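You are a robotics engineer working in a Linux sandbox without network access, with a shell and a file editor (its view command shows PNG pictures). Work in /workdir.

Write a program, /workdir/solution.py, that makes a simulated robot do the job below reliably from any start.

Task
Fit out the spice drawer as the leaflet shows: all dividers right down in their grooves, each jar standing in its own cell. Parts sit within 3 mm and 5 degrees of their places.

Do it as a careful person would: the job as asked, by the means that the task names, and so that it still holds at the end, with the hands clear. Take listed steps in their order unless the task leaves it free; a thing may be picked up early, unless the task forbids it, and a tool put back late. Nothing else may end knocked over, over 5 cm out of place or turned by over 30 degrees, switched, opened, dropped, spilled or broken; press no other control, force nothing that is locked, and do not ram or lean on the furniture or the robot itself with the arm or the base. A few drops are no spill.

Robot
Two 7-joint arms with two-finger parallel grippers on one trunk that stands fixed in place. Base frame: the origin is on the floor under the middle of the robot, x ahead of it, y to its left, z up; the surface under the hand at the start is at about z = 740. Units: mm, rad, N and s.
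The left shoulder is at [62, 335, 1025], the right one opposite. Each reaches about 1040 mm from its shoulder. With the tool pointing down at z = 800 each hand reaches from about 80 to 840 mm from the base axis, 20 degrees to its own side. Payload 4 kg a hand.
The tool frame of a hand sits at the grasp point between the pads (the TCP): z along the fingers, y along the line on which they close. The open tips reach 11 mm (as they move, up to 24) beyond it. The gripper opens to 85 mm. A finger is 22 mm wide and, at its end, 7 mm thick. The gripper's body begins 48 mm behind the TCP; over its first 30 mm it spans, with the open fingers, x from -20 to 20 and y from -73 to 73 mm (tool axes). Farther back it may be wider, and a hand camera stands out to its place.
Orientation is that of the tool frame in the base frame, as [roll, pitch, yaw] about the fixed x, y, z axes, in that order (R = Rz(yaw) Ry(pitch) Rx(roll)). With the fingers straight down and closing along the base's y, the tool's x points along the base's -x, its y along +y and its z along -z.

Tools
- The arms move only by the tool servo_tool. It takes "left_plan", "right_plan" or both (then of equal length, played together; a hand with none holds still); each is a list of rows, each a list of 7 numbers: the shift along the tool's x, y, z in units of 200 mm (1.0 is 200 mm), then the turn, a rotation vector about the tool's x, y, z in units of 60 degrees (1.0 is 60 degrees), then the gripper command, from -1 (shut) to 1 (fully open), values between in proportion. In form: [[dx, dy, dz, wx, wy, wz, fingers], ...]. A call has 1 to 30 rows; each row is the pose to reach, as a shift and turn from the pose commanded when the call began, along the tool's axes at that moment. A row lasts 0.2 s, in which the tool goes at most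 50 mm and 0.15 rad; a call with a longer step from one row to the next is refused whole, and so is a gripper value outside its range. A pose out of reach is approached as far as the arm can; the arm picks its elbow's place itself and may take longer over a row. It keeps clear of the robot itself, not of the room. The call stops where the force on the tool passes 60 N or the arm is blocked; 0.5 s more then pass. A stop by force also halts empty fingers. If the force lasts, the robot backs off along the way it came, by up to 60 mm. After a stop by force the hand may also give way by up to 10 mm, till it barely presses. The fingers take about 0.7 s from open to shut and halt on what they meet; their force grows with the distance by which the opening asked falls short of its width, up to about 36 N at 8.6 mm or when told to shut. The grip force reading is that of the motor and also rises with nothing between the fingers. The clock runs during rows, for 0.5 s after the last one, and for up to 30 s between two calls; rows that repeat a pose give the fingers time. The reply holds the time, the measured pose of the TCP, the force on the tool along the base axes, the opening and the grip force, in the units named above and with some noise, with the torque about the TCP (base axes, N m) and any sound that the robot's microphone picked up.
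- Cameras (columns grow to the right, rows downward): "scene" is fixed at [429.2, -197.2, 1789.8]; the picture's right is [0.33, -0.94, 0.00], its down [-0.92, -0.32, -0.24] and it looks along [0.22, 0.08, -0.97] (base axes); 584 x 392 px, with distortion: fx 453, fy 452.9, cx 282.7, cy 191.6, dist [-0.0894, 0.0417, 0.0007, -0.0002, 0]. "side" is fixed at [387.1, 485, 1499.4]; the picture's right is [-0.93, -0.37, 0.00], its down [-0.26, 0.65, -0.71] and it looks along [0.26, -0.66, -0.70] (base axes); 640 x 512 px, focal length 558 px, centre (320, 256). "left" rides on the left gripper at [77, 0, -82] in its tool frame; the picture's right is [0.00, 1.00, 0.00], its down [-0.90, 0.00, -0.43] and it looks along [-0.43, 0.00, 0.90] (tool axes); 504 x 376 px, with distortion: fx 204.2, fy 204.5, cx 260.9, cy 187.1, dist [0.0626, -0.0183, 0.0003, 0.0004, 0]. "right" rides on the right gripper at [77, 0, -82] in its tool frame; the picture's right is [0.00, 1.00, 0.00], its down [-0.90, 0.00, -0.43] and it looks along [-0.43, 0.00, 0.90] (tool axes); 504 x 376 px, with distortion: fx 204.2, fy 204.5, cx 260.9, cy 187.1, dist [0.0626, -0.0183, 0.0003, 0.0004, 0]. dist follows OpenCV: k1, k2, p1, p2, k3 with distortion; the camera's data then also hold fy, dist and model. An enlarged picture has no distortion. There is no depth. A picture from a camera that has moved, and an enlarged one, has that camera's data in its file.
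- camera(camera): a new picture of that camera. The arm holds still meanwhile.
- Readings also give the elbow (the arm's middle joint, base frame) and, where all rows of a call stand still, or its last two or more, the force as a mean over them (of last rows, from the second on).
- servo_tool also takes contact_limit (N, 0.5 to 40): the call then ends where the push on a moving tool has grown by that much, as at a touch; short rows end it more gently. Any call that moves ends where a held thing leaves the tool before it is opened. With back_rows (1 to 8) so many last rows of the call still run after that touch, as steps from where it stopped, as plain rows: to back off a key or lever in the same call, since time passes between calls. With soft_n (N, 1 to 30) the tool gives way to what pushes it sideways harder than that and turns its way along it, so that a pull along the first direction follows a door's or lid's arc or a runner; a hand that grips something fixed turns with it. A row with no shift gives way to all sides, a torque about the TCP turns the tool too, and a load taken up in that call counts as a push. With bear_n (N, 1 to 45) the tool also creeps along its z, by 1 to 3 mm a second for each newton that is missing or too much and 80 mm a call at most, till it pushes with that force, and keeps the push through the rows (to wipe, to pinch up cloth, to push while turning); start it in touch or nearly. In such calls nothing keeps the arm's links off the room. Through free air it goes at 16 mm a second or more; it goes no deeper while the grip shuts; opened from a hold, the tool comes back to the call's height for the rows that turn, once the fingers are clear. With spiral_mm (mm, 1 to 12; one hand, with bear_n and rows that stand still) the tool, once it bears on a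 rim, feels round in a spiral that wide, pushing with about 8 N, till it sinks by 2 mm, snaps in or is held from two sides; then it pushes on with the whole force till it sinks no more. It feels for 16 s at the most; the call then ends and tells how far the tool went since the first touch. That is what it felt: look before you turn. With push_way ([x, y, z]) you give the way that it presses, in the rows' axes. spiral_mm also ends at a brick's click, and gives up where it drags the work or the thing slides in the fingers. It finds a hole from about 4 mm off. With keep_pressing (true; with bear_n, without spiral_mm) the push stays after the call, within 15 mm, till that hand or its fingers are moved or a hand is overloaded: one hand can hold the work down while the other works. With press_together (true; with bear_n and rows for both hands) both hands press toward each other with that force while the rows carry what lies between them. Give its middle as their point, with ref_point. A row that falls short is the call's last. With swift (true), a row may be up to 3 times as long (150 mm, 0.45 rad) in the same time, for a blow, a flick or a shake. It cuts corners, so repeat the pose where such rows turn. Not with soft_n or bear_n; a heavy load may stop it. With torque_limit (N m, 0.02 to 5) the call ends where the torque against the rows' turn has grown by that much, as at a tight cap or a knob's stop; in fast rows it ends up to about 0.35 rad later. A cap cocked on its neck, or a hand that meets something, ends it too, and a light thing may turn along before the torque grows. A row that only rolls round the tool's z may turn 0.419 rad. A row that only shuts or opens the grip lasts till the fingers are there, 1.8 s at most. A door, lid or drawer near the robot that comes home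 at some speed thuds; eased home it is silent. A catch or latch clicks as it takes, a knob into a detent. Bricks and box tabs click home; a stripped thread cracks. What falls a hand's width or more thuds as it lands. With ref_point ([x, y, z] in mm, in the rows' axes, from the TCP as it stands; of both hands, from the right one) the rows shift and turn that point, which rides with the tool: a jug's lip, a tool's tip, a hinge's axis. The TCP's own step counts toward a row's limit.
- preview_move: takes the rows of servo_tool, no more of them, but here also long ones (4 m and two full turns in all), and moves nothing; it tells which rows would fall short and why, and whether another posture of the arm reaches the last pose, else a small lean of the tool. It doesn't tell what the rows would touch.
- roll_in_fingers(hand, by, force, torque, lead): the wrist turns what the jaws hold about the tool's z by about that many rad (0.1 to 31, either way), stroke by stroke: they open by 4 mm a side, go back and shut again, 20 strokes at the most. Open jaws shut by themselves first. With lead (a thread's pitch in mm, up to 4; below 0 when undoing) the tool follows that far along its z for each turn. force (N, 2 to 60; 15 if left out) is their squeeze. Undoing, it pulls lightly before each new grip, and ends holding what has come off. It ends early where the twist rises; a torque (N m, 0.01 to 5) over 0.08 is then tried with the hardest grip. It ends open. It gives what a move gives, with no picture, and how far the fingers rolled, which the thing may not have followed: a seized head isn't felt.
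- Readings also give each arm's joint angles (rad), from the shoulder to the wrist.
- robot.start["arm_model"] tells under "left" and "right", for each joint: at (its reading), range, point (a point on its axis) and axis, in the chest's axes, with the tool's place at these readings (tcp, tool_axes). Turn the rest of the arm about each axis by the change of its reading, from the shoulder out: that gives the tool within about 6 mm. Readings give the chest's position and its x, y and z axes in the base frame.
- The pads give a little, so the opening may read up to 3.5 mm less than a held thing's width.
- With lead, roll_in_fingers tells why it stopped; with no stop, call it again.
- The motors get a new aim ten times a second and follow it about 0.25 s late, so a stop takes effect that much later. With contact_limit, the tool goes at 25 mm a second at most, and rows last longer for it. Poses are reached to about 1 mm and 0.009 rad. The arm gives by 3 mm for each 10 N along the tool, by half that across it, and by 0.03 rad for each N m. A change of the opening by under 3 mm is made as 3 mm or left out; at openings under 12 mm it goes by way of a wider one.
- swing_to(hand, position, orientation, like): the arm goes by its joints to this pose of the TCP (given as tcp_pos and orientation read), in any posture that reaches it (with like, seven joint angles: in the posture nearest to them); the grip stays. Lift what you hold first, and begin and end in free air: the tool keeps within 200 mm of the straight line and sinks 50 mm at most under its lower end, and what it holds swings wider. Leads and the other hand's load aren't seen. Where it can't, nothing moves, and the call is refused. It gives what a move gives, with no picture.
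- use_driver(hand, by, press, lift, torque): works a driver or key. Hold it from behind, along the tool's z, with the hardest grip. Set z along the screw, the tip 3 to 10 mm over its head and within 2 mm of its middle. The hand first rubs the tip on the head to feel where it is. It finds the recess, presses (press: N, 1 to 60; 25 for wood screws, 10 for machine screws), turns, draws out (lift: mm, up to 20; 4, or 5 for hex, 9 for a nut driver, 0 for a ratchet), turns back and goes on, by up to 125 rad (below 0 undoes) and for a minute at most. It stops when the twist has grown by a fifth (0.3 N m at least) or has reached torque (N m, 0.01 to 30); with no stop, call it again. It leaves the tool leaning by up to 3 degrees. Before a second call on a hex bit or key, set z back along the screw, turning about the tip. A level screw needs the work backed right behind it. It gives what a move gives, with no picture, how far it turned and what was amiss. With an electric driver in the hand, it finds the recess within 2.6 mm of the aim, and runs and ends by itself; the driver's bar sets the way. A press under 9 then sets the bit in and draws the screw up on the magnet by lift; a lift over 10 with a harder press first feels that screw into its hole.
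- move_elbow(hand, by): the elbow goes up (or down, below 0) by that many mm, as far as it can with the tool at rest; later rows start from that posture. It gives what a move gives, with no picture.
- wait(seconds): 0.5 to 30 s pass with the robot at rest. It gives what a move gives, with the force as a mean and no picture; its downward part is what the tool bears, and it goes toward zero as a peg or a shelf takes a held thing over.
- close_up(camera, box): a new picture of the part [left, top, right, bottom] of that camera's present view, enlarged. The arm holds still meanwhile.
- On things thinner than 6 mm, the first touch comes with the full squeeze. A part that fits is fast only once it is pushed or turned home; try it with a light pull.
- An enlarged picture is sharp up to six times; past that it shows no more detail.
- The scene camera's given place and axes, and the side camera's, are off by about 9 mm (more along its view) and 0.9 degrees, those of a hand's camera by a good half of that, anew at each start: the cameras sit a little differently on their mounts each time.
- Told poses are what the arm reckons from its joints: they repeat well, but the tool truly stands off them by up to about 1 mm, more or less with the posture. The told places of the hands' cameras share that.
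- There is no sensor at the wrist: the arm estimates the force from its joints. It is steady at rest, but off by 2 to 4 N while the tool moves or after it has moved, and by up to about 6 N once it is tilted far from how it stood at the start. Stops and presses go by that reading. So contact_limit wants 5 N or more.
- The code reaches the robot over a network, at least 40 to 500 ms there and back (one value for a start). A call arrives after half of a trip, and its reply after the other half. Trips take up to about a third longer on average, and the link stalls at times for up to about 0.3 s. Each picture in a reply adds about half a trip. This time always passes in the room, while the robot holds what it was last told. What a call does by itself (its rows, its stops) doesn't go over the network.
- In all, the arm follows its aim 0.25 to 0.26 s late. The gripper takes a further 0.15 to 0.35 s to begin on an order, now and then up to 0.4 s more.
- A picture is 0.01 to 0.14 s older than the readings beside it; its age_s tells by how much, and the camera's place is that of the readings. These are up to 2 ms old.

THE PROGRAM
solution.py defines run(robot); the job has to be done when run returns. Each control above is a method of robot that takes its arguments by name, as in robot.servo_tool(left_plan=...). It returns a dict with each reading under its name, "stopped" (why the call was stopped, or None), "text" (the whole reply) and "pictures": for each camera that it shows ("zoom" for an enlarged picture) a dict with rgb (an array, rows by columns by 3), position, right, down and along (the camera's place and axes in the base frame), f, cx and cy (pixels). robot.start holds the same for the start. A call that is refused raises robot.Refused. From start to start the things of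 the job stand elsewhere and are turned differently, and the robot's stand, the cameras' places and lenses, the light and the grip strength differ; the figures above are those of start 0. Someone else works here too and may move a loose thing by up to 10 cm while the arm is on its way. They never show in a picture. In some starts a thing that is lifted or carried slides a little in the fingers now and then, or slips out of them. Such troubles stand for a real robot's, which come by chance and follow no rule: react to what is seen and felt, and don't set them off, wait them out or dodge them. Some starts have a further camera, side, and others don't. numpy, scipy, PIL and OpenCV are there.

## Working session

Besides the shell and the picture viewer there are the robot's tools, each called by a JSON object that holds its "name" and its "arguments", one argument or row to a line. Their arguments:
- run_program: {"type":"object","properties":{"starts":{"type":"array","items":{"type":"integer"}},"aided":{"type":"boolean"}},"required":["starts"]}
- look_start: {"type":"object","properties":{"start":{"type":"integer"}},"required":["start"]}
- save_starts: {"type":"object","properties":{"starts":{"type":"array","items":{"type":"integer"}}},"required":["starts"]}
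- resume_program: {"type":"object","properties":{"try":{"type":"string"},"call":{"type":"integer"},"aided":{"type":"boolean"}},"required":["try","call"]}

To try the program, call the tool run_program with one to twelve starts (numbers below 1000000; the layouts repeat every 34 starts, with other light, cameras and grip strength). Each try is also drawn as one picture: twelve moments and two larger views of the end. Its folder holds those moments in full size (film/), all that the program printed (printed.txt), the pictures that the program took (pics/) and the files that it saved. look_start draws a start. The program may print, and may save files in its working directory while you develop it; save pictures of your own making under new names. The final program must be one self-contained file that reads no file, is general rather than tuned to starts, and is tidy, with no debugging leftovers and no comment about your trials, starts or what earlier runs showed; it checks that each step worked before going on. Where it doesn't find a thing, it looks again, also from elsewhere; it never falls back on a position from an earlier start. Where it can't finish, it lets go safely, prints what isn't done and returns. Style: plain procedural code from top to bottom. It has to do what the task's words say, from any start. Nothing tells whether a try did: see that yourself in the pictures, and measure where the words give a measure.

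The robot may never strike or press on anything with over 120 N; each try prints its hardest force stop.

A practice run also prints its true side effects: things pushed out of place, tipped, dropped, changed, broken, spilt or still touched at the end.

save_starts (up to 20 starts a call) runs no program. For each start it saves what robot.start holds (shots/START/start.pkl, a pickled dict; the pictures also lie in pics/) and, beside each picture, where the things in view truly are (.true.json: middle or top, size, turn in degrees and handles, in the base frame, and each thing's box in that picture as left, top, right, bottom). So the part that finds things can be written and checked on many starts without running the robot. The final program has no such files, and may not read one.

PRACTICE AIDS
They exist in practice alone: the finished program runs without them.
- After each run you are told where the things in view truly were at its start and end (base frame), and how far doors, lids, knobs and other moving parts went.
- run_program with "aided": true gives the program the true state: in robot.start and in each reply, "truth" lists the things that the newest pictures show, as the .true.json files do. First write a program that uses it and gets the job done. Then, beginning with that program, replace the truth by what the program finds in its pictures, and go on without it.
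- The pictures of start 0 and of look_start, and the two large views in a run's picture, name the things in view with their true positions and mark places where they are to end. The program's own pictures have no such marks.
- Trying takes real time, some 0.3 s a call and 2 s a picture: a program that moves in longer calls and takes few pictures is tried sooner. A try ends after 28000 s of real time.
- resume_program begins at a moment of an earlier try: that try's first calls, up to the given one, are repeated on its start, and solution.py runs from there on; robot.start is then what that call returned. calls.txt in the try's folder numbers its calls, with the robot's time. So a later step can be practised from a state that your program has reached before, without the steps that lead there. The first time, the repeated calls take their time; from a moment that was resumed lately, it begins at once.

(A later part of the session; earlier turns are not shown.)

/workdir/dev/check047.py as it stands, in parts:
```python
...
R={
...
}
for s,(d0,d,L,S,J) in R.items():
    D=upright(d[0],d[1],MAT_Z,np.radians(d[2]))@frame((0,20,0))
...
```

{"name": "run_program", "arguments": {
  "starts": [120,121,122,123,124,125,126,127,128,129]
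}}

```text
start 120: the program ran to its end; ended at 678 s after 408 calls; force stops 0; side effects: none; picture: runs/047_start120/film.png
truly, at the start (base frame, mm): spice drawer middle [732.0, -16.0, 800.0], turned -89.0 degrees; long divider middle [724.0, 184.0, 782.0], turned 1.0 degrees; long divider middle [724.0, 227.0, 782.0], turned 1.0 degrees; long divider middle [723.0, 270.0, 782.0], turned 1.0 degrees; short divider middle [730.0, -216.0, 782.0], turned 1.0 degrees; short divider middle [731.0, -259.0, 782.0], turned 1.0 degrees; short divider middle [731.0, -302.0, 782.0], turned 1.0 degrees; short divider middle [732.0, -345.0, 782.0], turned 1.0 degrees; chili jar middle [836.0, 338.0, 799.0], turned -109.0 degrees; mustard jar middle [760.0, 337.0, 799.0], turned -97.0 degrees; parsley jar middle [682.0, 320.0, 799.0], turned 80.0 degrees; pepper jar middle [608.0, 335.0, 799.0], turned -73.0 degrees
truly, at the end (base frame, mm): spice drawer middle [728.0, -13.0, 800.0], turned -89.0 degrees; long divider middle [802.0, -12.0, 794.0], turned -89.0 degrees; long divider middle [748.0, -13.0, 794.0], turned -89.0 degrees; long divider middle [694.0, -13.0, 794.0], turned -89.0 degrees; short divider middle [749.0, -93.0, 794.0], turned 1.0 degrees; short divider middle [747.0, 14.0, 794.0], turned 1.0 degrees; short divider middle [749.0, -40.0, 794.0], turned 1.0 degrees; short divider middle [747.0, 69.0, 794.0], turned 1.0 degrees; chili jar middle [827.0, 97.0, 811.0], turned -165.0 degrees; mustard jar middle [828.0, 42.0, 811.0], turned -102.0 degrees; parsley jar middle [829.0, -11.0, 811.0], turned 13.0 degrees; pepper jar middle [830.0, -65.0, 811.0], turned -134.0 degrees
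The drawer is fitted out.

start 121: the program ran to its end; ended at 688 s after 369 calls; force stops 0; side effects: none; picture: runs/047_start121/film.png
truly, at the start (base frame, mm): spice drawer middle [640.0, -26.0, 800.0], turned -91.0 degrees; long divider middle [637.0, 193.0, 782.0], turned 2.0 degrees; long divider middle [635.0, 236.0, 782.0], turned 2.0 degrees; long divider middle [633.0, 279.0, 782.0], turned 2.0 degrees; short divider middle [653.0, -206.0, 782.0], turned 2.0 degrees; short divider middle [655.0, -249.0, 782.0], turned 2.0 degrees; short divider middle [656.0, -292.0, 782.0], turned 2.0 degrees; short divider middle [658.0, -335.0, 782.0], turned 2.0 degrees; chili jar middle [745.0, 350.0, 799.0], turned -108.0 degrees; mustard jar middle [669.0, 347.0, 799.0], turned -96.0 degrees; parsley jar middle [593.0, 344.0, 799.0], turned -84.0 degrees; pepper jar middle [515.0, 326.0, 799.0], turned 156.0 degrees; spice drawer kit board middle [645.0, -6.0, 754.0], turned -88.0 degrees
truly, at the end (base frame, mm): spice drawer middle [622.0, -24.0, 800.0], turned -90.0 degrees; long divider middle [641.0, -25.0, 794.0], turned -91.0 degrees; long divider middle [695.0, -25.0, 794.0], turned -90.0 degrees; long divider middle [587.0, -24.0, 794.0], turned -91.0 degrees; short divider middle [641.0, -105.0, 794.0], turned 0.0 degrees; short divider middle [641.0, -51.0, 794.0], turned 0.0 degrees; short divider middle [642.0, 57.0, 794.0], turned -1.0 degrees; short divider middle [642.0, 3.0, 794.0], turned -1.0 degrees; chili jar middle [723.0, 83.0, 811.0], turned -164.0 degrees; mustard jar middle [722.0, 28.0, 811.0], turned -102.0 degrees; parsley jar middle [723.0, -25.0, 811.0], turned -142.0 degrees; pepper jar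 middle [722.0, -78.0, 811.0], turned 103.0 degrees
The drawer is fitted out.

start 122: the program ran to its end; ended at 764 s after 405 calls; force stops 0; side effects: none; picture: runs/047_start122/film.png
truly, at the start (base frame, mm): spice drawer middle [639.0, -121.0, 800.0], turned -89.0 degrees; long divider middle [629.0, 78.0, 782.0], turned 1.0 degrees; long divider middle [628.0, 121.0, 782.0], turned 1.0 degrees; long divider middle [627.0, 164.0, 782.0], turned 1.0 degrees; short divider middle [639.0, -322.0, 782.0], turned 1.0 degrees; short divider middle [640.0, -365.0, 782.0], turned 1.0 degrees; short divider middle [641.0, -408.0, 782.0], turned 1.0 degrees; short divider middle [642.0, -451.0, 782.0], turned 1.0 degrees; chili jar middle [739.0, 233.0, 799.0], turned -109.0 degrees; mustard jar middle [662.0, 215.0, 799.0], turned 160.0 degrees; parsley jar middle [587.0, 229.0, 799.0], turned -85.0 degrees; pepper jar middle [509.0, 209.0, 799.0], turned 94.0 degrees; spice drawer kit board middle [634.0, -122.0, 754.0], turned -89.0 degrees
truly, at the end (base frame, mm): spice drawer middle [639.0, -121.0, 800.0], turned -89.0 degrees; long divider middle [713.0, -120.0, 794.0], turned 91.0 degrees; long divider middle [659.0, -121.0, 794.0], turned -88.0 degrees; long divider middle [605.0, -122.0, 794.0], turned -88.0 degrees; short divider middle [660.0, -148.0, 794.0], turned 1.0 degrees; short divider middle [657.0, -40.0, 794.0], turned 1.0 degrees; short divider middle [658.0, -94.0, 794.0], turned 1.0 degrees; short divider middle [661.0, -202.0, 794.0], turned 1.0 degrees; chili jar middle [738.0, -10.0, 811.0], turned -161.0 degrees; mustard jar middle [739.0, -65.0, 811.0], turned 147.0 degrees; parsley jar middle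 [740.0, -118.0, 811.0], turned -137.0 degrees; pepper jar middle [742.0, -173.0, 811.0], turned 53.0 degrees
The drawer is fitted out.

start 123: the program ran to its end; ended at 617 s after 368 calls; force stops 0; side effects: none; picture: runs/047_start123/film.png
truly, at the start (base frame, mm): spice drawer middle [611.0, -17.0, 800.0], turned 85.0 degrees; long divider middle [629.0, 183.0, 782.0], turned 1.0 degrees; long divider middle [628.0, 226.0, 782.0], turned 1.0 degrees; long divider middle [627.0, 269.0, 782.0], turned 1.0 degrees; short divider middle [636.0, -217.0, 782.0], turned 1.0 degrees; short divider middle [637.0, -260.0, 782.0], turned 1.0 degrees; short divider middle [637.0, -303.0, 782.0], turned 1.0 degrees; short divider middle [638.0, -346.0, 782.0], turned 1.0 degrees; chili jar middle [734.0, 315.0, 799.0], turned 8.0 degrees; mustard jar middle [663.0, 352.0, 799.0], turned 14.0 degrees; parsley jar middle [588.0, 334.0, 799.0], turned -85.0 degrees; pepper jar middle [512.0, 333.0, 799.0], turned -73.0 degrees; spice drawer kit board middle [632.0, -17.0, 754.0], turned -89.0 degrees
truly, at the end (base frame, mm): spice drawer middle [611.0, -17.0, 800.0], turned 85.0 degrees; long divider middle [591.0, -15.0, 794.0], turned -95.0 degrees; long divider middle [537.0, -10.0, 794.0], turned -95.0 degrees; long divider middle [645.0, -19.0, 794.0], turned -95.0 degrees; short divider middle [598.0, 66.0, 794.0], turned -5.0 degrees; short divider middle [594.0, 12.0, 794.0], turned -5.0 degrees; short divider middle [584.0, -96.0, 794.0], turned -5.0 degrees; short divider middle [589.0, -42.0, 794.0], turned -5.0 degrees; chili jar middle [501.0, -117.0, 811.0], turned -62.0 degrees; mustard jar middle [506.0, -62.0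, 811.0], turned -3.0 degrees; parsley jar middle [511.0, -8.0, 811.0], turned -161.0 degrees; pepper jar middle [515.0, 46.0, 811.0], turned -143.0 degrees
The drawer is fitted out.

start 124: the program ran to its end; ended at 780 s after 390 calls; force stops 0; side effects: none; picture: runs/047_start124/film.png
truly, at the start (base frame, mm): spice drawer middle [599.0, -112.0, 800.0], turned -91.0 degrees; long divider middle [600.0, 72.0, 782.0], turned 0.0 degrees; long divider middle [599.0, 115.0, 782.0], turned 0.0 degrees; long divider middle [599.0, 158.0, 782.0], turned 0.0 degrees; short divider middle [602.0, -328.0, 782.0], turned 0.0 degrees; short divider middle [602.0, -371.0, 782.0], turned 0.0 degrees; short divider middle [603.0, -414.0, 782.0], turned 0.0 degrees; short divider middle [603.0, -457.0, 782.0], turned 0.0 degrees; chili jar middle [713.0, 225.0, 799.0], turned -110.0 degrees; mustard jar middle [637.0, 224.0, 799.0], turned -98.0 degrees; parsley jar middle [561.0, 224.0, 799.0], turned -86.0 degrees; pepper jar middle [467.0, 237.0, 799.0], turned 8.0 degrees; spice drawer kit board middle [601.0, -128.0, 754.0], turned -90.0 degrees
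truly, at the end (base frame, mm): spice drawer middle [599.0, -131.0, 800.0], turned -91.0 degrees; long divider middle [673.0, -132.0, 794.0], turned -91.0 degrees; long divider middle [619.0, -131.0, 794.0], turned -91.0 degrees; long divider middle [565.0, -130.0, 794.0], turned -91.0 degrees; short divider middle [621.0, -50.0, 794.0], turned -1.0 degrees; short divider middle [619.0, -104.0, 794.0], turned -1.0 degrees; short divider middle [618.0, -158.0, 794.0], turned -1.0 degrees; short divider middle [617.0, -212.0, 794.0], turned -1.0 degrees; chili jar middle [703.0, -25.0, 811.0], turned -170.0 degrees; mustard jar middle [701.0, -78.0, 811.0], turned -102.0 degrees; parsley jar middle [701.0, -133.0, 811.0], turned -141.0 degrees; pepper jar middle [699.0, -185.0, 811.0], turned -61.0 degrees
The drawer is fitted out.

start 125: the program ran to its end; ended at 878 s after 387 calls; force stops 0; side effects: none; picture: runs/047_start125/film.png
truly, at the start (base frame, mm): spice drawer middle [620.0, -104.0, 800.0], turned -167.0 degrees; long divider middle [635.0, 107.0, 782.0], turned 3.0 degrees; long divider middle [634.0, 150.0, 782.0], turned 3.0 degrees; long divider middle [632.0, 193.0, 782.0], turned 3.0 degrees; short divider middle [653.0, -292.0, 782.0], turned 3.0 degrees; short divider middle [655.0, -335.0, 782.0], turned 3.0 degrees; short divider middle [657.0, -378.0, 782.0], turned 3.0 degrees; short divider middle [659.0, -421.0, 782.0], turned 3.0 degrees; chili jar middle [743.0, 264.0, 799.0], turned -107.0 degrees; mustard jar middle [667.0, 261.0, 799.0], turned -95.0 degrees; parsley jar middle [591.0, 257.0, 799.0], turned -83.0 degrees; pepper jar middle [515.0, 254.0, 799.0], turned -71.0 degrees; spice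 drawer kit board middle [644.0, -93.0, 754.0], turned -87.0 degrees
truly, at the end (base frame, mm): spice drawer middle [621.0, -104.0, 800.0], turned -167.0 degrees; long divider middle [625.0, -123.0, 794.0], turned 13.0 degrees; long divider middle [637.0, -176.0, 794.0], turned 13.0 degrees; long divider middle [613.0, -71.0, 794.0], turned 13.0 degrees; short divider middle [651.0, -118.0, 794.0], turned -77.0 degrees; short divider middle [704.0, -106.0, 794.0], turned 103.0 degrees; short divider middle [598.0, -129.0, 794.0], turned -77.0 degrees; short divider middle [545.0, -141.0, 794.0], turned -77.0 degrees; chili jar middle [749.0, -178.0, 811.0], turned -133.0 degrees; mustard jar middle [694.0, -191.0, 811.0], turned -109.0 degrees; parsley jar middle [643.0, -202.0, 811.0], turned -97.0 degrees; pepper jar middle [590.0, -214.0, 811.0], turned -87.0 degrees
The drawer is fitted out.

start 126: the program ran to its end; ended at 948 s after 442 calls; force stops 0; side effects: none; picture: runs/047_start126/film.png
truly, at the start (base frame, mm): spice drawer middle [648.0, -88.0, 800.0], turned -89.0 degrees; long divider middle [639.0, 112.0, 782.0], turned 1.0 degrees; long divider middle [638.0, 155.0, 782.0], turned 1.0 degrees; long divider middle [638.0, 198.0, 782.0], turned 1.0 degrees; short divider middle [646.0, -288.0, 782.0], turned 1.0 degrees; short divider middle [647.0, -331.0, 782.0], turned 1.0 degrees; short divider middle [647.0, -374.0, 782.0], turned 1.0 degrees; short divider middle [648.0, -417.0, 782.0], turned 1.0 degrees; chili jar middle [751.0, 266.0, 799.0], turned -109.0 degrees; mustard jar middle [675.0, 264.0, 799.0], turned -97.0 degrees; parsley jar middle [585.0, 257.0, 799.0], turned -152.0 degrees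; pepper jar middle [505.0, 264.0, 799.0], turned -54.0 degrees; spice drawer kit board middle [643.0, -88.0, 754.0], turned -89.0 degrees
truly, at the end (base frame, mm): spice drawer middle [648.0, -88.0, 800.0], turned -89.0 degrees; long divider middle [721.0, -87.0, 794.0], turned 91.0 degrees; long divider middle [667.0, -88.0, 794.0], turned -89.0 degrees; long divider middle [613.0, -89.0, 794.0], turned -89.0 degrees; short divider middle [667.0, -61.0, 794.0], turned 1.0 degrees; short divider middle [666.0, -6.0, 794.0], turned 1.0 degrees; short divider middle [668.0, -168.0, 794.0], turned 1.0 degrees; short divider middle [668.0, -114.0, 794.0], turned 1.0 degrees; chili jar middle [747.0, 22.0, 811.0], turned -166.0 degrees; mustard jar middle [749.0, -32.0, 811.0], turned -114.0 degrees; parsley jar middle [749.0, -86.0, 811.0], turned 169.0 degrees; pepper jar middle [750.0, -140.0, 811.0], turned -101.0 degrees
Setback: the left hand did not get through its move (stopped in row 18 (left hand): the held thing left the tool; the commanded pose is now the measured one).
The drawer is fitted out.

start 127: the program ran to its end; ended at 772 s after 388 calls; force stops 0; side effects: none; picture: runs/047_start127/film.png
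truly, at the start (base frame, mm): spice drawer middle [543.0, -99.0, 800.0], turned 172.0 degrees; long divider middle [576.0, 104.0, 782.0], turned 1.0 degrees; long divider middle [576.0, 147.0, 782.0], turned 1.0 degrees; long divider middle [576.0, 190.0, 782.0], turned 1.0 degrees; short divider middle [580.0, -296.0, 782.0], turned 1.0 degrees; short divider middle [580.0, -339.0, 782.0], turned 1.0 degrees; short divider middle [581.0, -382.0, 782.0], turned 1.0 degrees; short divider middle [581.0, -425.0, 782.0], turned 1.0 degrees; chili jar middle [689.0, 257.0, 799.0], turned -109.0 degrees; mustard jar middle [613.0, 257.0, 799.0], turned -97.0 degrees; parsley jar middle [537.0, 256.0, 799.0], turned -85.0 degrees; pepper jar middle [461.0, 255.0, 799.0], turned -73.0 degrees; spice drawer kit board middle [578.0, -96.0, 754.0], turned -89.0 degrees
truly, at the end (base frame, mm): spice drawer middle [543.0, -99.0, 800.0], turned 172.0 degrees; long divider middle [540.0, -118.0, 794.0], turned -8.0 degrees; long divider middle [533.0, -172.0, 794.0], turned -8.0 degrees; long divider middle [548.0, -65.0, 794.0], turned -8.0 degrees; short divider middle [621.0, -129.0, 794.0], turned 82.0 degrees; short divider middle [513.0, -115.0, 794.0], turned 82.0 degrees; short divider middle [567.0, -122.0, 794.0], turned 82.0 degrees; short divider middle [460.0, -108.0, 794.0], turned 82.0 degrees; chili jar middle [637.0, -214.0, 811.0], turned -135.0 degrees; mustard jar middle [582.0, -206.0, 811.0], turned -118.0 degrees; parsley jar middle [529.0, -200.0, 811.0], turned -99.0 degrees; pepper jar middle [476.0, -192.0, 811.0], turned -93.0 degrees
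The drawer is fitted out.

start 128: the program ran to its end; ended at 774 s after 408 calls; force stops 0; side effects: none; picture: runs/047_start128/film.png
truly, at the start (base frame, mm): spice drawer middle [735.0, -48.0, 800.0], turned -91.0 degrees; long divider middle [732.0, 152.0, 782.0], turned -1.0 degrees; long divider middle [732.0, 195.0, 782.0], turned -1.0 degrees; long divider middle [733.0, 238.0, 782.0], turned -1.0 degrees; short divider middle [728.0, -248.0, 782.0], turned -1.0 degrees; short divider middle [728.0, -291.0, 782.0], turned -1.0 degrees; short divider middle [727.0, -334.0, 782.0], turned -1.0 degrees; short divider middle [727.0, -377.0, 782.0], turned -1.0 degrees; chili jar middle [842.0, 283.0, 799.0], turned -175.0 degrees; mustard jar middle [769.0, 316.0, 799.0], turned 63.0 degrees; parsley jar middle [695.0, 304.0, 799.0], turned -87.0 degrees; pepper jar middle [634.0, 303.0, 799.0], turned -1.0 degrees
truly, at the end (base frame, mm): spice drawer middle [733.0, -52.0, 800.0], turned -91.0 degrees; long divider middle [807.0, -53.0, 794.0], turned -91.0 degrees; long divider middle [753.0, -52.0, 794.0], turned -91.0 degrees; long divider middle [699.0, -51.0, 794.0], turned -91.0 degrees; short divider middle [751.0, -133.0, 794.0], turned -1.0 degrees; short divider middle [752.0, -79.0, 794.0], turned -1.0 degrees; short divider middle [755.0, 29.0, 794.0], turned -1.0 degrees; short divider middle [753.0, -25.0, 794.0], turned -1.0 degrees; chili jar middle [836.0, 55.0, 811.0], turned 120.0 degrees; mustard jar middle [835.0, 1.0, 811.0], turned 59.0 degrees; parsley jar middle [833.0, -54.0, 811.0], turned -144.0 degrees; pepper jar middle [832.0, -106.0, 811.0], turned -51.0 degrees
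The drawer is fitted out.

start 129: the program ran to its end; ended at 673 s after 375 calls; force stops 0; side effects: none; picture: runs/047_start129/film.png
truly, at the start (base frame, mm): spice drawer middle [664.0, 41.0, 800.0], turned -91.0 degrees; long divider middle [664.0, 241.0, 782.0], turned -1.0 degrees; long divider middle [665.0, 284.0, 782.0], turned -1.0 degrees; long divider middle [666.0, 327.0, 782.0], turned -1.0 degrees; short divider middle [654.0, -159.0, 782.0], turned -1.0 degrees; short divider middle [653.0, -202.0, 782.0], turned -1.0 degrees; short divider middle [652.0, -245.0, 782.0], turned -1.0 degrees; short divider middle [651.0, -288.0, 782.0], turned -1.0 degrees; chili jar middle [768.0, 381.0, 799.0], turned -171.0 degrees; mustard jar middle [706.0, 392.0, 799.0], turned -99.0 degrees; parsley jar middle [630.0, 394.0, 799.0], turned -87.0 degrees; pepper jar middle [554.0, 396.0, 799.0], turned -75.0 degrees; spice drawer kit board middle [659.0, 41.0, 754.0], turned -91.0 degrees
truly, at the end (base frame, mm): spice drawer middle [664.0, 41.0, 800.0], turned -91.0 degrees; long divider middle [684.0, 41.0, 794.0], turned -91.0 degrees; long divider middle [738.0, 39.0, 794.0], turned -91.0 degrees; long divider middle [630.0, 42.0, 794.0], turned -91.0 degrees; short divider middle [682.0, -40.0, 794.0], turned -1.0 degrees; short divider middle [683.0, 14.0, 794.0], turned -2.0 degrees; short divider middle [684.0, 68.0, 794.0], turned -1.0 degrees; short divider middle [686.0, 122.0, 794.0], turned -2.0 degrees; chili jar middle [767.0, 147.0, 811.0], turned 130.0 degrees; mustard jar middle [766.0, 93.0, 811.0], turned -102.0 degrees; parsley jar middle [765.0, 39.0, 811.0], turned -149.0 degrees; pepper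 jar middle [763.0, -14.0, 811.0], turned -127.0 degrees
The drawer is fitted out.
```

```bash
cd /workdir; cmp solution.py old/final_047.py && echo same; python3 - <<'E'
s=open('dev/check042.py').read()
a=s.index('R={'); b=s.index('}\n',a)
new='''R={
120:((732,-16,-89),(728,-13,-89),[(802,-12,-89),(748,-13,-89),(694,-13,-89)],[(749,-93,1),(747,14,1),(749,-40,1),(747,69,1)],[(827,97),(828,42),(829,-11),(830,-65)]),
121:((640,-26,-91),(622,-24,-90),[(641,-25,-91),(695,-25,-90),(587,-24,-91)],[(641,-105,0),(641,-51,0),(642,57,-1),(642,3,-1)],[(723,83),(722,28),(723,-25),(722,-78)]),
122:((639,-121,-89),(639,-121,-89),[(713,-120,91),(659,-121,-88),(605,-122,-88)],[(660,-148,1),(657,-40,1),(658,-94,1),(661,-202,1)],[(738,-10),(739,-65),(740,-118),(742,-173)]),
123:((611,-17,85),(611,-17,85),[(591,-15,-95),(537,-10,-95),(645,-19,-95)],[(598,66,-5),(594,12,-5),(584,-96,-5),(589,-42,-5)],[(501,-117),(506,-62),(511,-8),(515,46)]),
124:((599,-112,-91),(599,-131,-91),[(673,-132,-91),(619,-131,-91),(565,-130,-91)],[(621,-50,-1),(619,-104,-1),(618,-158,-1),(617,-212,-1)],[(703,-25),(701,-78),(701,-133),(699,-185)]),
125:((620,-104,-167),(621,-104,-167),[(625,-123,13),(637,-176,13),(613,-71,13)],[(651,-118,-77),(704,-106,103),(598,-129,-77),(545,-141,-77)],[(749,-178),(694,-191),(643,-202),(590,-214)]),
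126:((648,-88,-89),(648,-88,-89),[(721,-87,91),(667,-88,-89),(613,-89,-89)],[(667,-61,1),(666,-6,1),(668,-168,1),(668,-114,1)],[(747,22),(749,-32),(749,-86),(750,-140)]),
127:((543,-99,172),(543,-99,172),[(540,-118,-8),(533,-172,-8),(548,-65,-8)],[(621,-129,82),(513,-115,82),(567,-122,82),(460,-108,82)],[(637,-214),(582,-206),(529,-200),(476,-192)]),
128:((735,-48,-91),(733,-52,-91),[(807,-53,-91),(753,-52,-91),(699,-51,-91)],[(751,-133,-1),(752,-79,-1),(755,29,-1),(753,-25,-1)],[(836,55),(835,1),(833,-54),(832,-106)]),
129:((664,41,-91),(664,41,-91),[(684,41,-91),(738,39,-91),(630,42,-91)],[(682,-40,-1),(683,14,-2),(684,68,-1),(686,122,-2)],[(767,147),(766,93),(765,39),(763,-14)]),
'''
open('dev/check047.py','w').write(s[:a]+new+s[b:])
E
OMP_NUM_THREADS=1 python3 dev/check047.py | grep -v "^  "; for r in runs/047_*; do echo "$r: $(grep -v '^ *$' $r/printed.txt | cut -c1-150 | tr '\n' '|')"; done
```

```text
same
120 dividers 0.7 jars [0.2 0.9 0.1 0.1] | unrefined max 0.8 | turn 0.0 | drawer moved 5 mm
121 dividers 1.0 jars [1.2 2.  1.2 0.2] | unrefined max 2.2 | turn 1.0 | drawer moved 18 mm
122 dividers 0.6 jars [1.5 0.5 1.5 1.2] | unrefined max 1.3 | turn 1.0 | drawer moved 0 mm
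123 dividers 0.8 jars [1.4 0.5 0.7 0.2] | unrefined max 1.2 | turn 0.0 | drawer moved 0 mm
124 dividers 0.6 jars [1.2 0.5 1.1 1.5] | unrefined max 1.8 | turn 0.0 | drawer moved 19 mm
125 dividers 1.0 jars [0.8 1.7 0.4 0.6] | unrefined max 2.4 | turn 0.0 | drawer moved 1 mm
126 dividers 0.8 jars [0.6 1.7 0.8 0.8] | unrefined max 1.5 | turn 0.0 | drawer moved 0 mm
127 dividers 0.9 jars [1.1 0.5 1.3 1. ] | unrefined max 1.2 | turn 0.0 | drawer moved 0 mm
128 dividers 0.6 jars [0.5 0.5 1.1 1.8] | unrefined max 2.0 | turn 0.0 | drawer moved 4 mm
129 dividers 1.0 jars [0.5 0.5 0.5 1.2] | unrefined max 1.3 | turn 1.0 | drawer moved 0 mm
runs/047_start120: The drawer is fitted out.|
runs/047_start121: The drawer is fitted out.|
runs/047_start122: The drawer is fitted out.|
runs/047_start123: The drawer is fitted out.|
runs/047_start124: The drawer is fitted out.|
runs/047_start125: The drawer is fitted out.|
runs/047_start126: Setback: the left hand did not get through its move (stopped in row 18 (left hand): the held thing left the tool; the commanded pose is now the measur|The drawer is fitted out.|
runs/047_start127: The drawer is fitted out.|
runs/047_start128: The drawer is fitted out.|
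runs/047_start129: The drawer is fitted out.|
```

View /workdir/runs/047_start126/film.png

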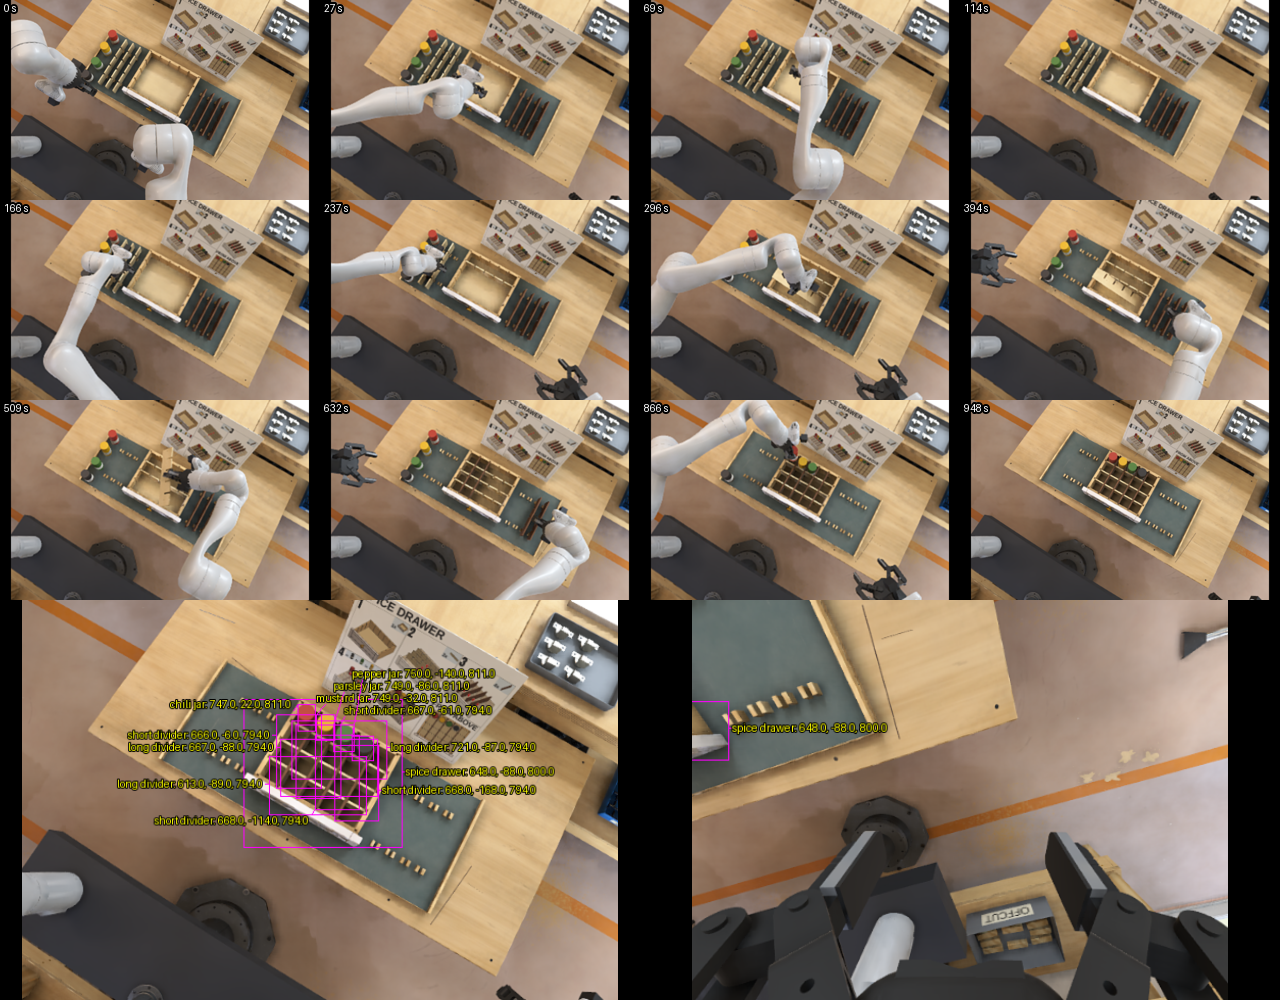

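```bash
cd /workdir; ls runs/047_start120/film | tail -4; python3 - <<'E'
import cv2,glob,numpy as np
ims=[]
for s in range(120,130):
    im=cv2.imread(f'runs/047_start{s}/film.png'); t=cv2.resize(im[400:600,960:1280],(480,300),interpolation=cv2.INTER_CUBIC)
    cv2.putText(t,str(s),(400,25),0,0.8,(255,255,255),2); ims.append(t)
ims+=[ims[0]*0]*2
cv2.imwrite('tmp/ends.png',np.vstack([np.hstack(ims[i:i+3]) for i in range(0,12,3)]))
E
grep -nE "dbg|truth|open\(|pickle|imread|imwrite|\"tag\"|start [0-9]|trial run|TODO" solution.py; grep -n "print(" solution.py; grep -nE "^(import|from) " solution.py; python3 - <<'E'
import ast,re
src=open('/workdir/solution.py').read(); t=ast.parse(src)
names=[n.name for n in t.body if isinstance(n,(ast.FunctionDef,ast.ClassDef))]+[x.id for n in t.body if isinstance(n,ast.Assign) for tg in n.targets for x in ast.walk(tg) if isinstance(x,ast.Name)]
print('unused:',[n for n in names if len(re.findall(r'\b'+n+r'\b',src))<2])
E
```

```text
08_373s.png
09_460s.png
10_569s.png
11_678s.png
948:def in_the_open(job, kind, poses, leeway=0.0):
985:    poses = in_the_open(job, kind, poses, 3.7)
1014:    if not len(in_the_open(job, kind, pose[None], 3)):
1020:    return merit * len(in_the_open(job, kind, pose[None])), (kind, pose, views)
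1370:        is_free = len(in_the_open(job, kind, shifts @ part, 2)) == len(shifts)
1661:    spots = sorted(in_the_open(job, kind, spots, -12), key=lambda spot: gap_between(spot, job["taken from"])[0])
1809:        print(f"Setback: {trouble}.")
1819:            print("The drawer is fitted out.")
1825:    print("Not done:", ", ".join(left) or "sliding the drawer back and checking it")
7:from functools import lru_cache
8:from itertools import product
10:import cv2
11:import numpy as np
12:from scipy.ndimage import gaussian_filter1d
13:from scipy.optimize import least_squares
14:from scipy.sparse.csgraph import dijkstra
15:from scipy.spatial import KDTree
16:from scipy.spatial.transform import Rotation
unused: ['run']
```

View /workdir/tmp/ends.png

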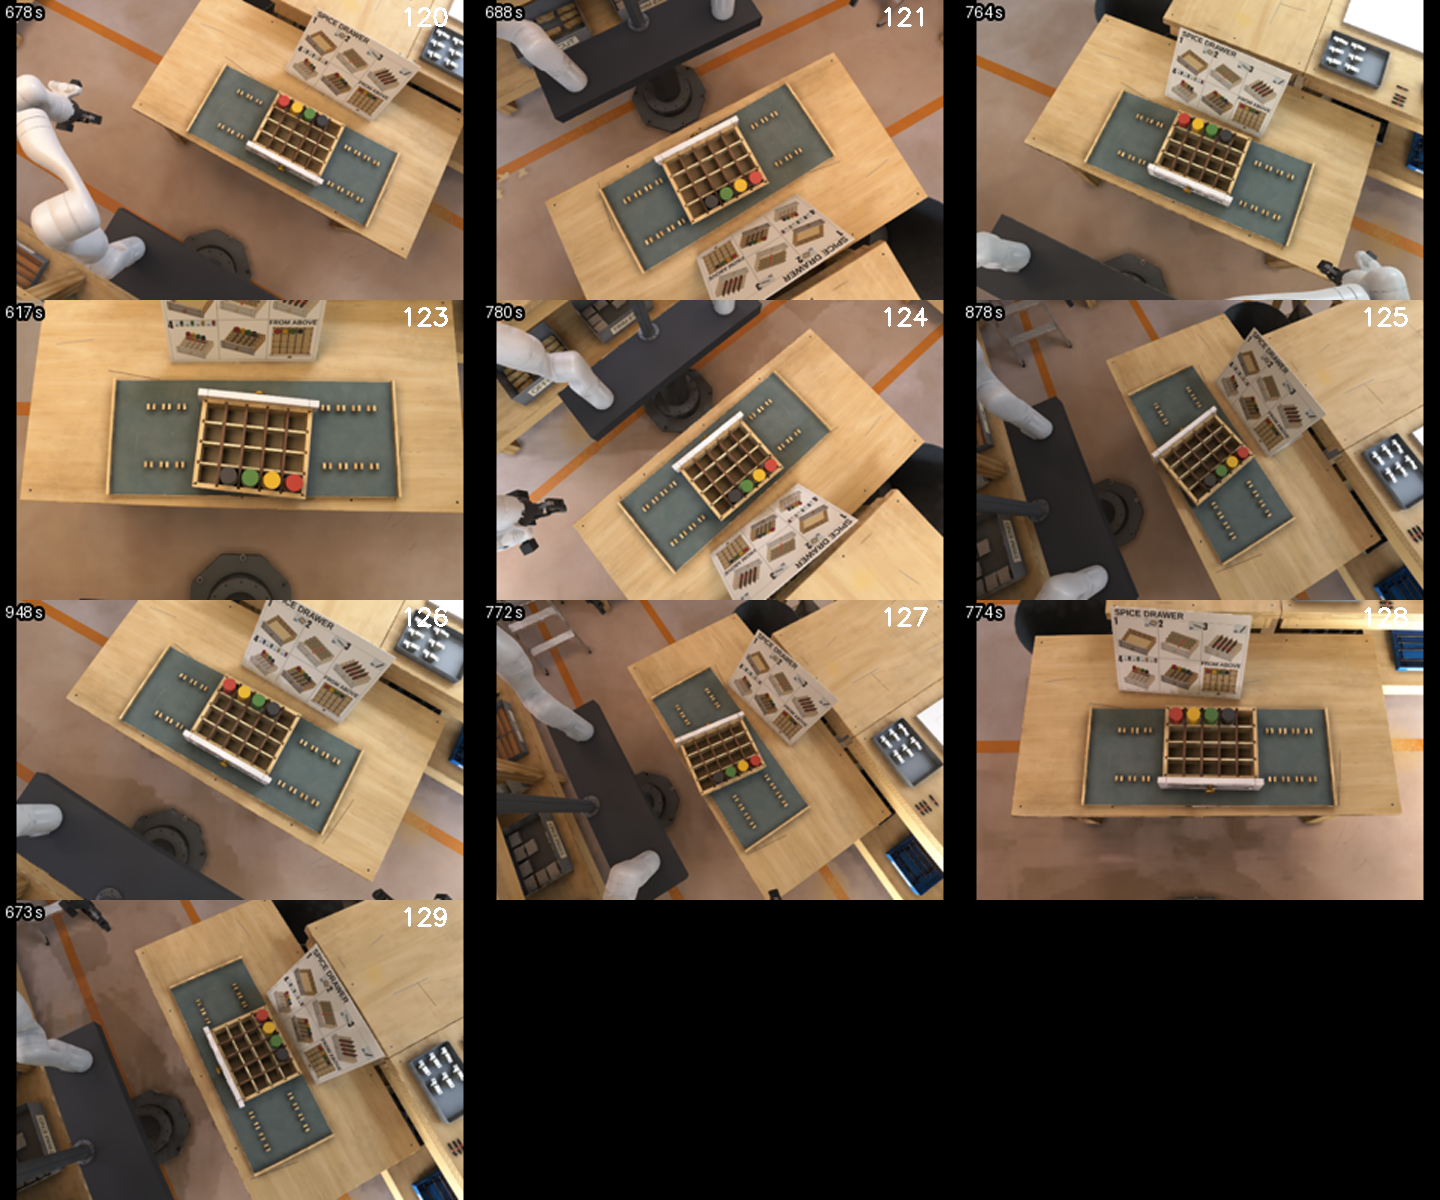

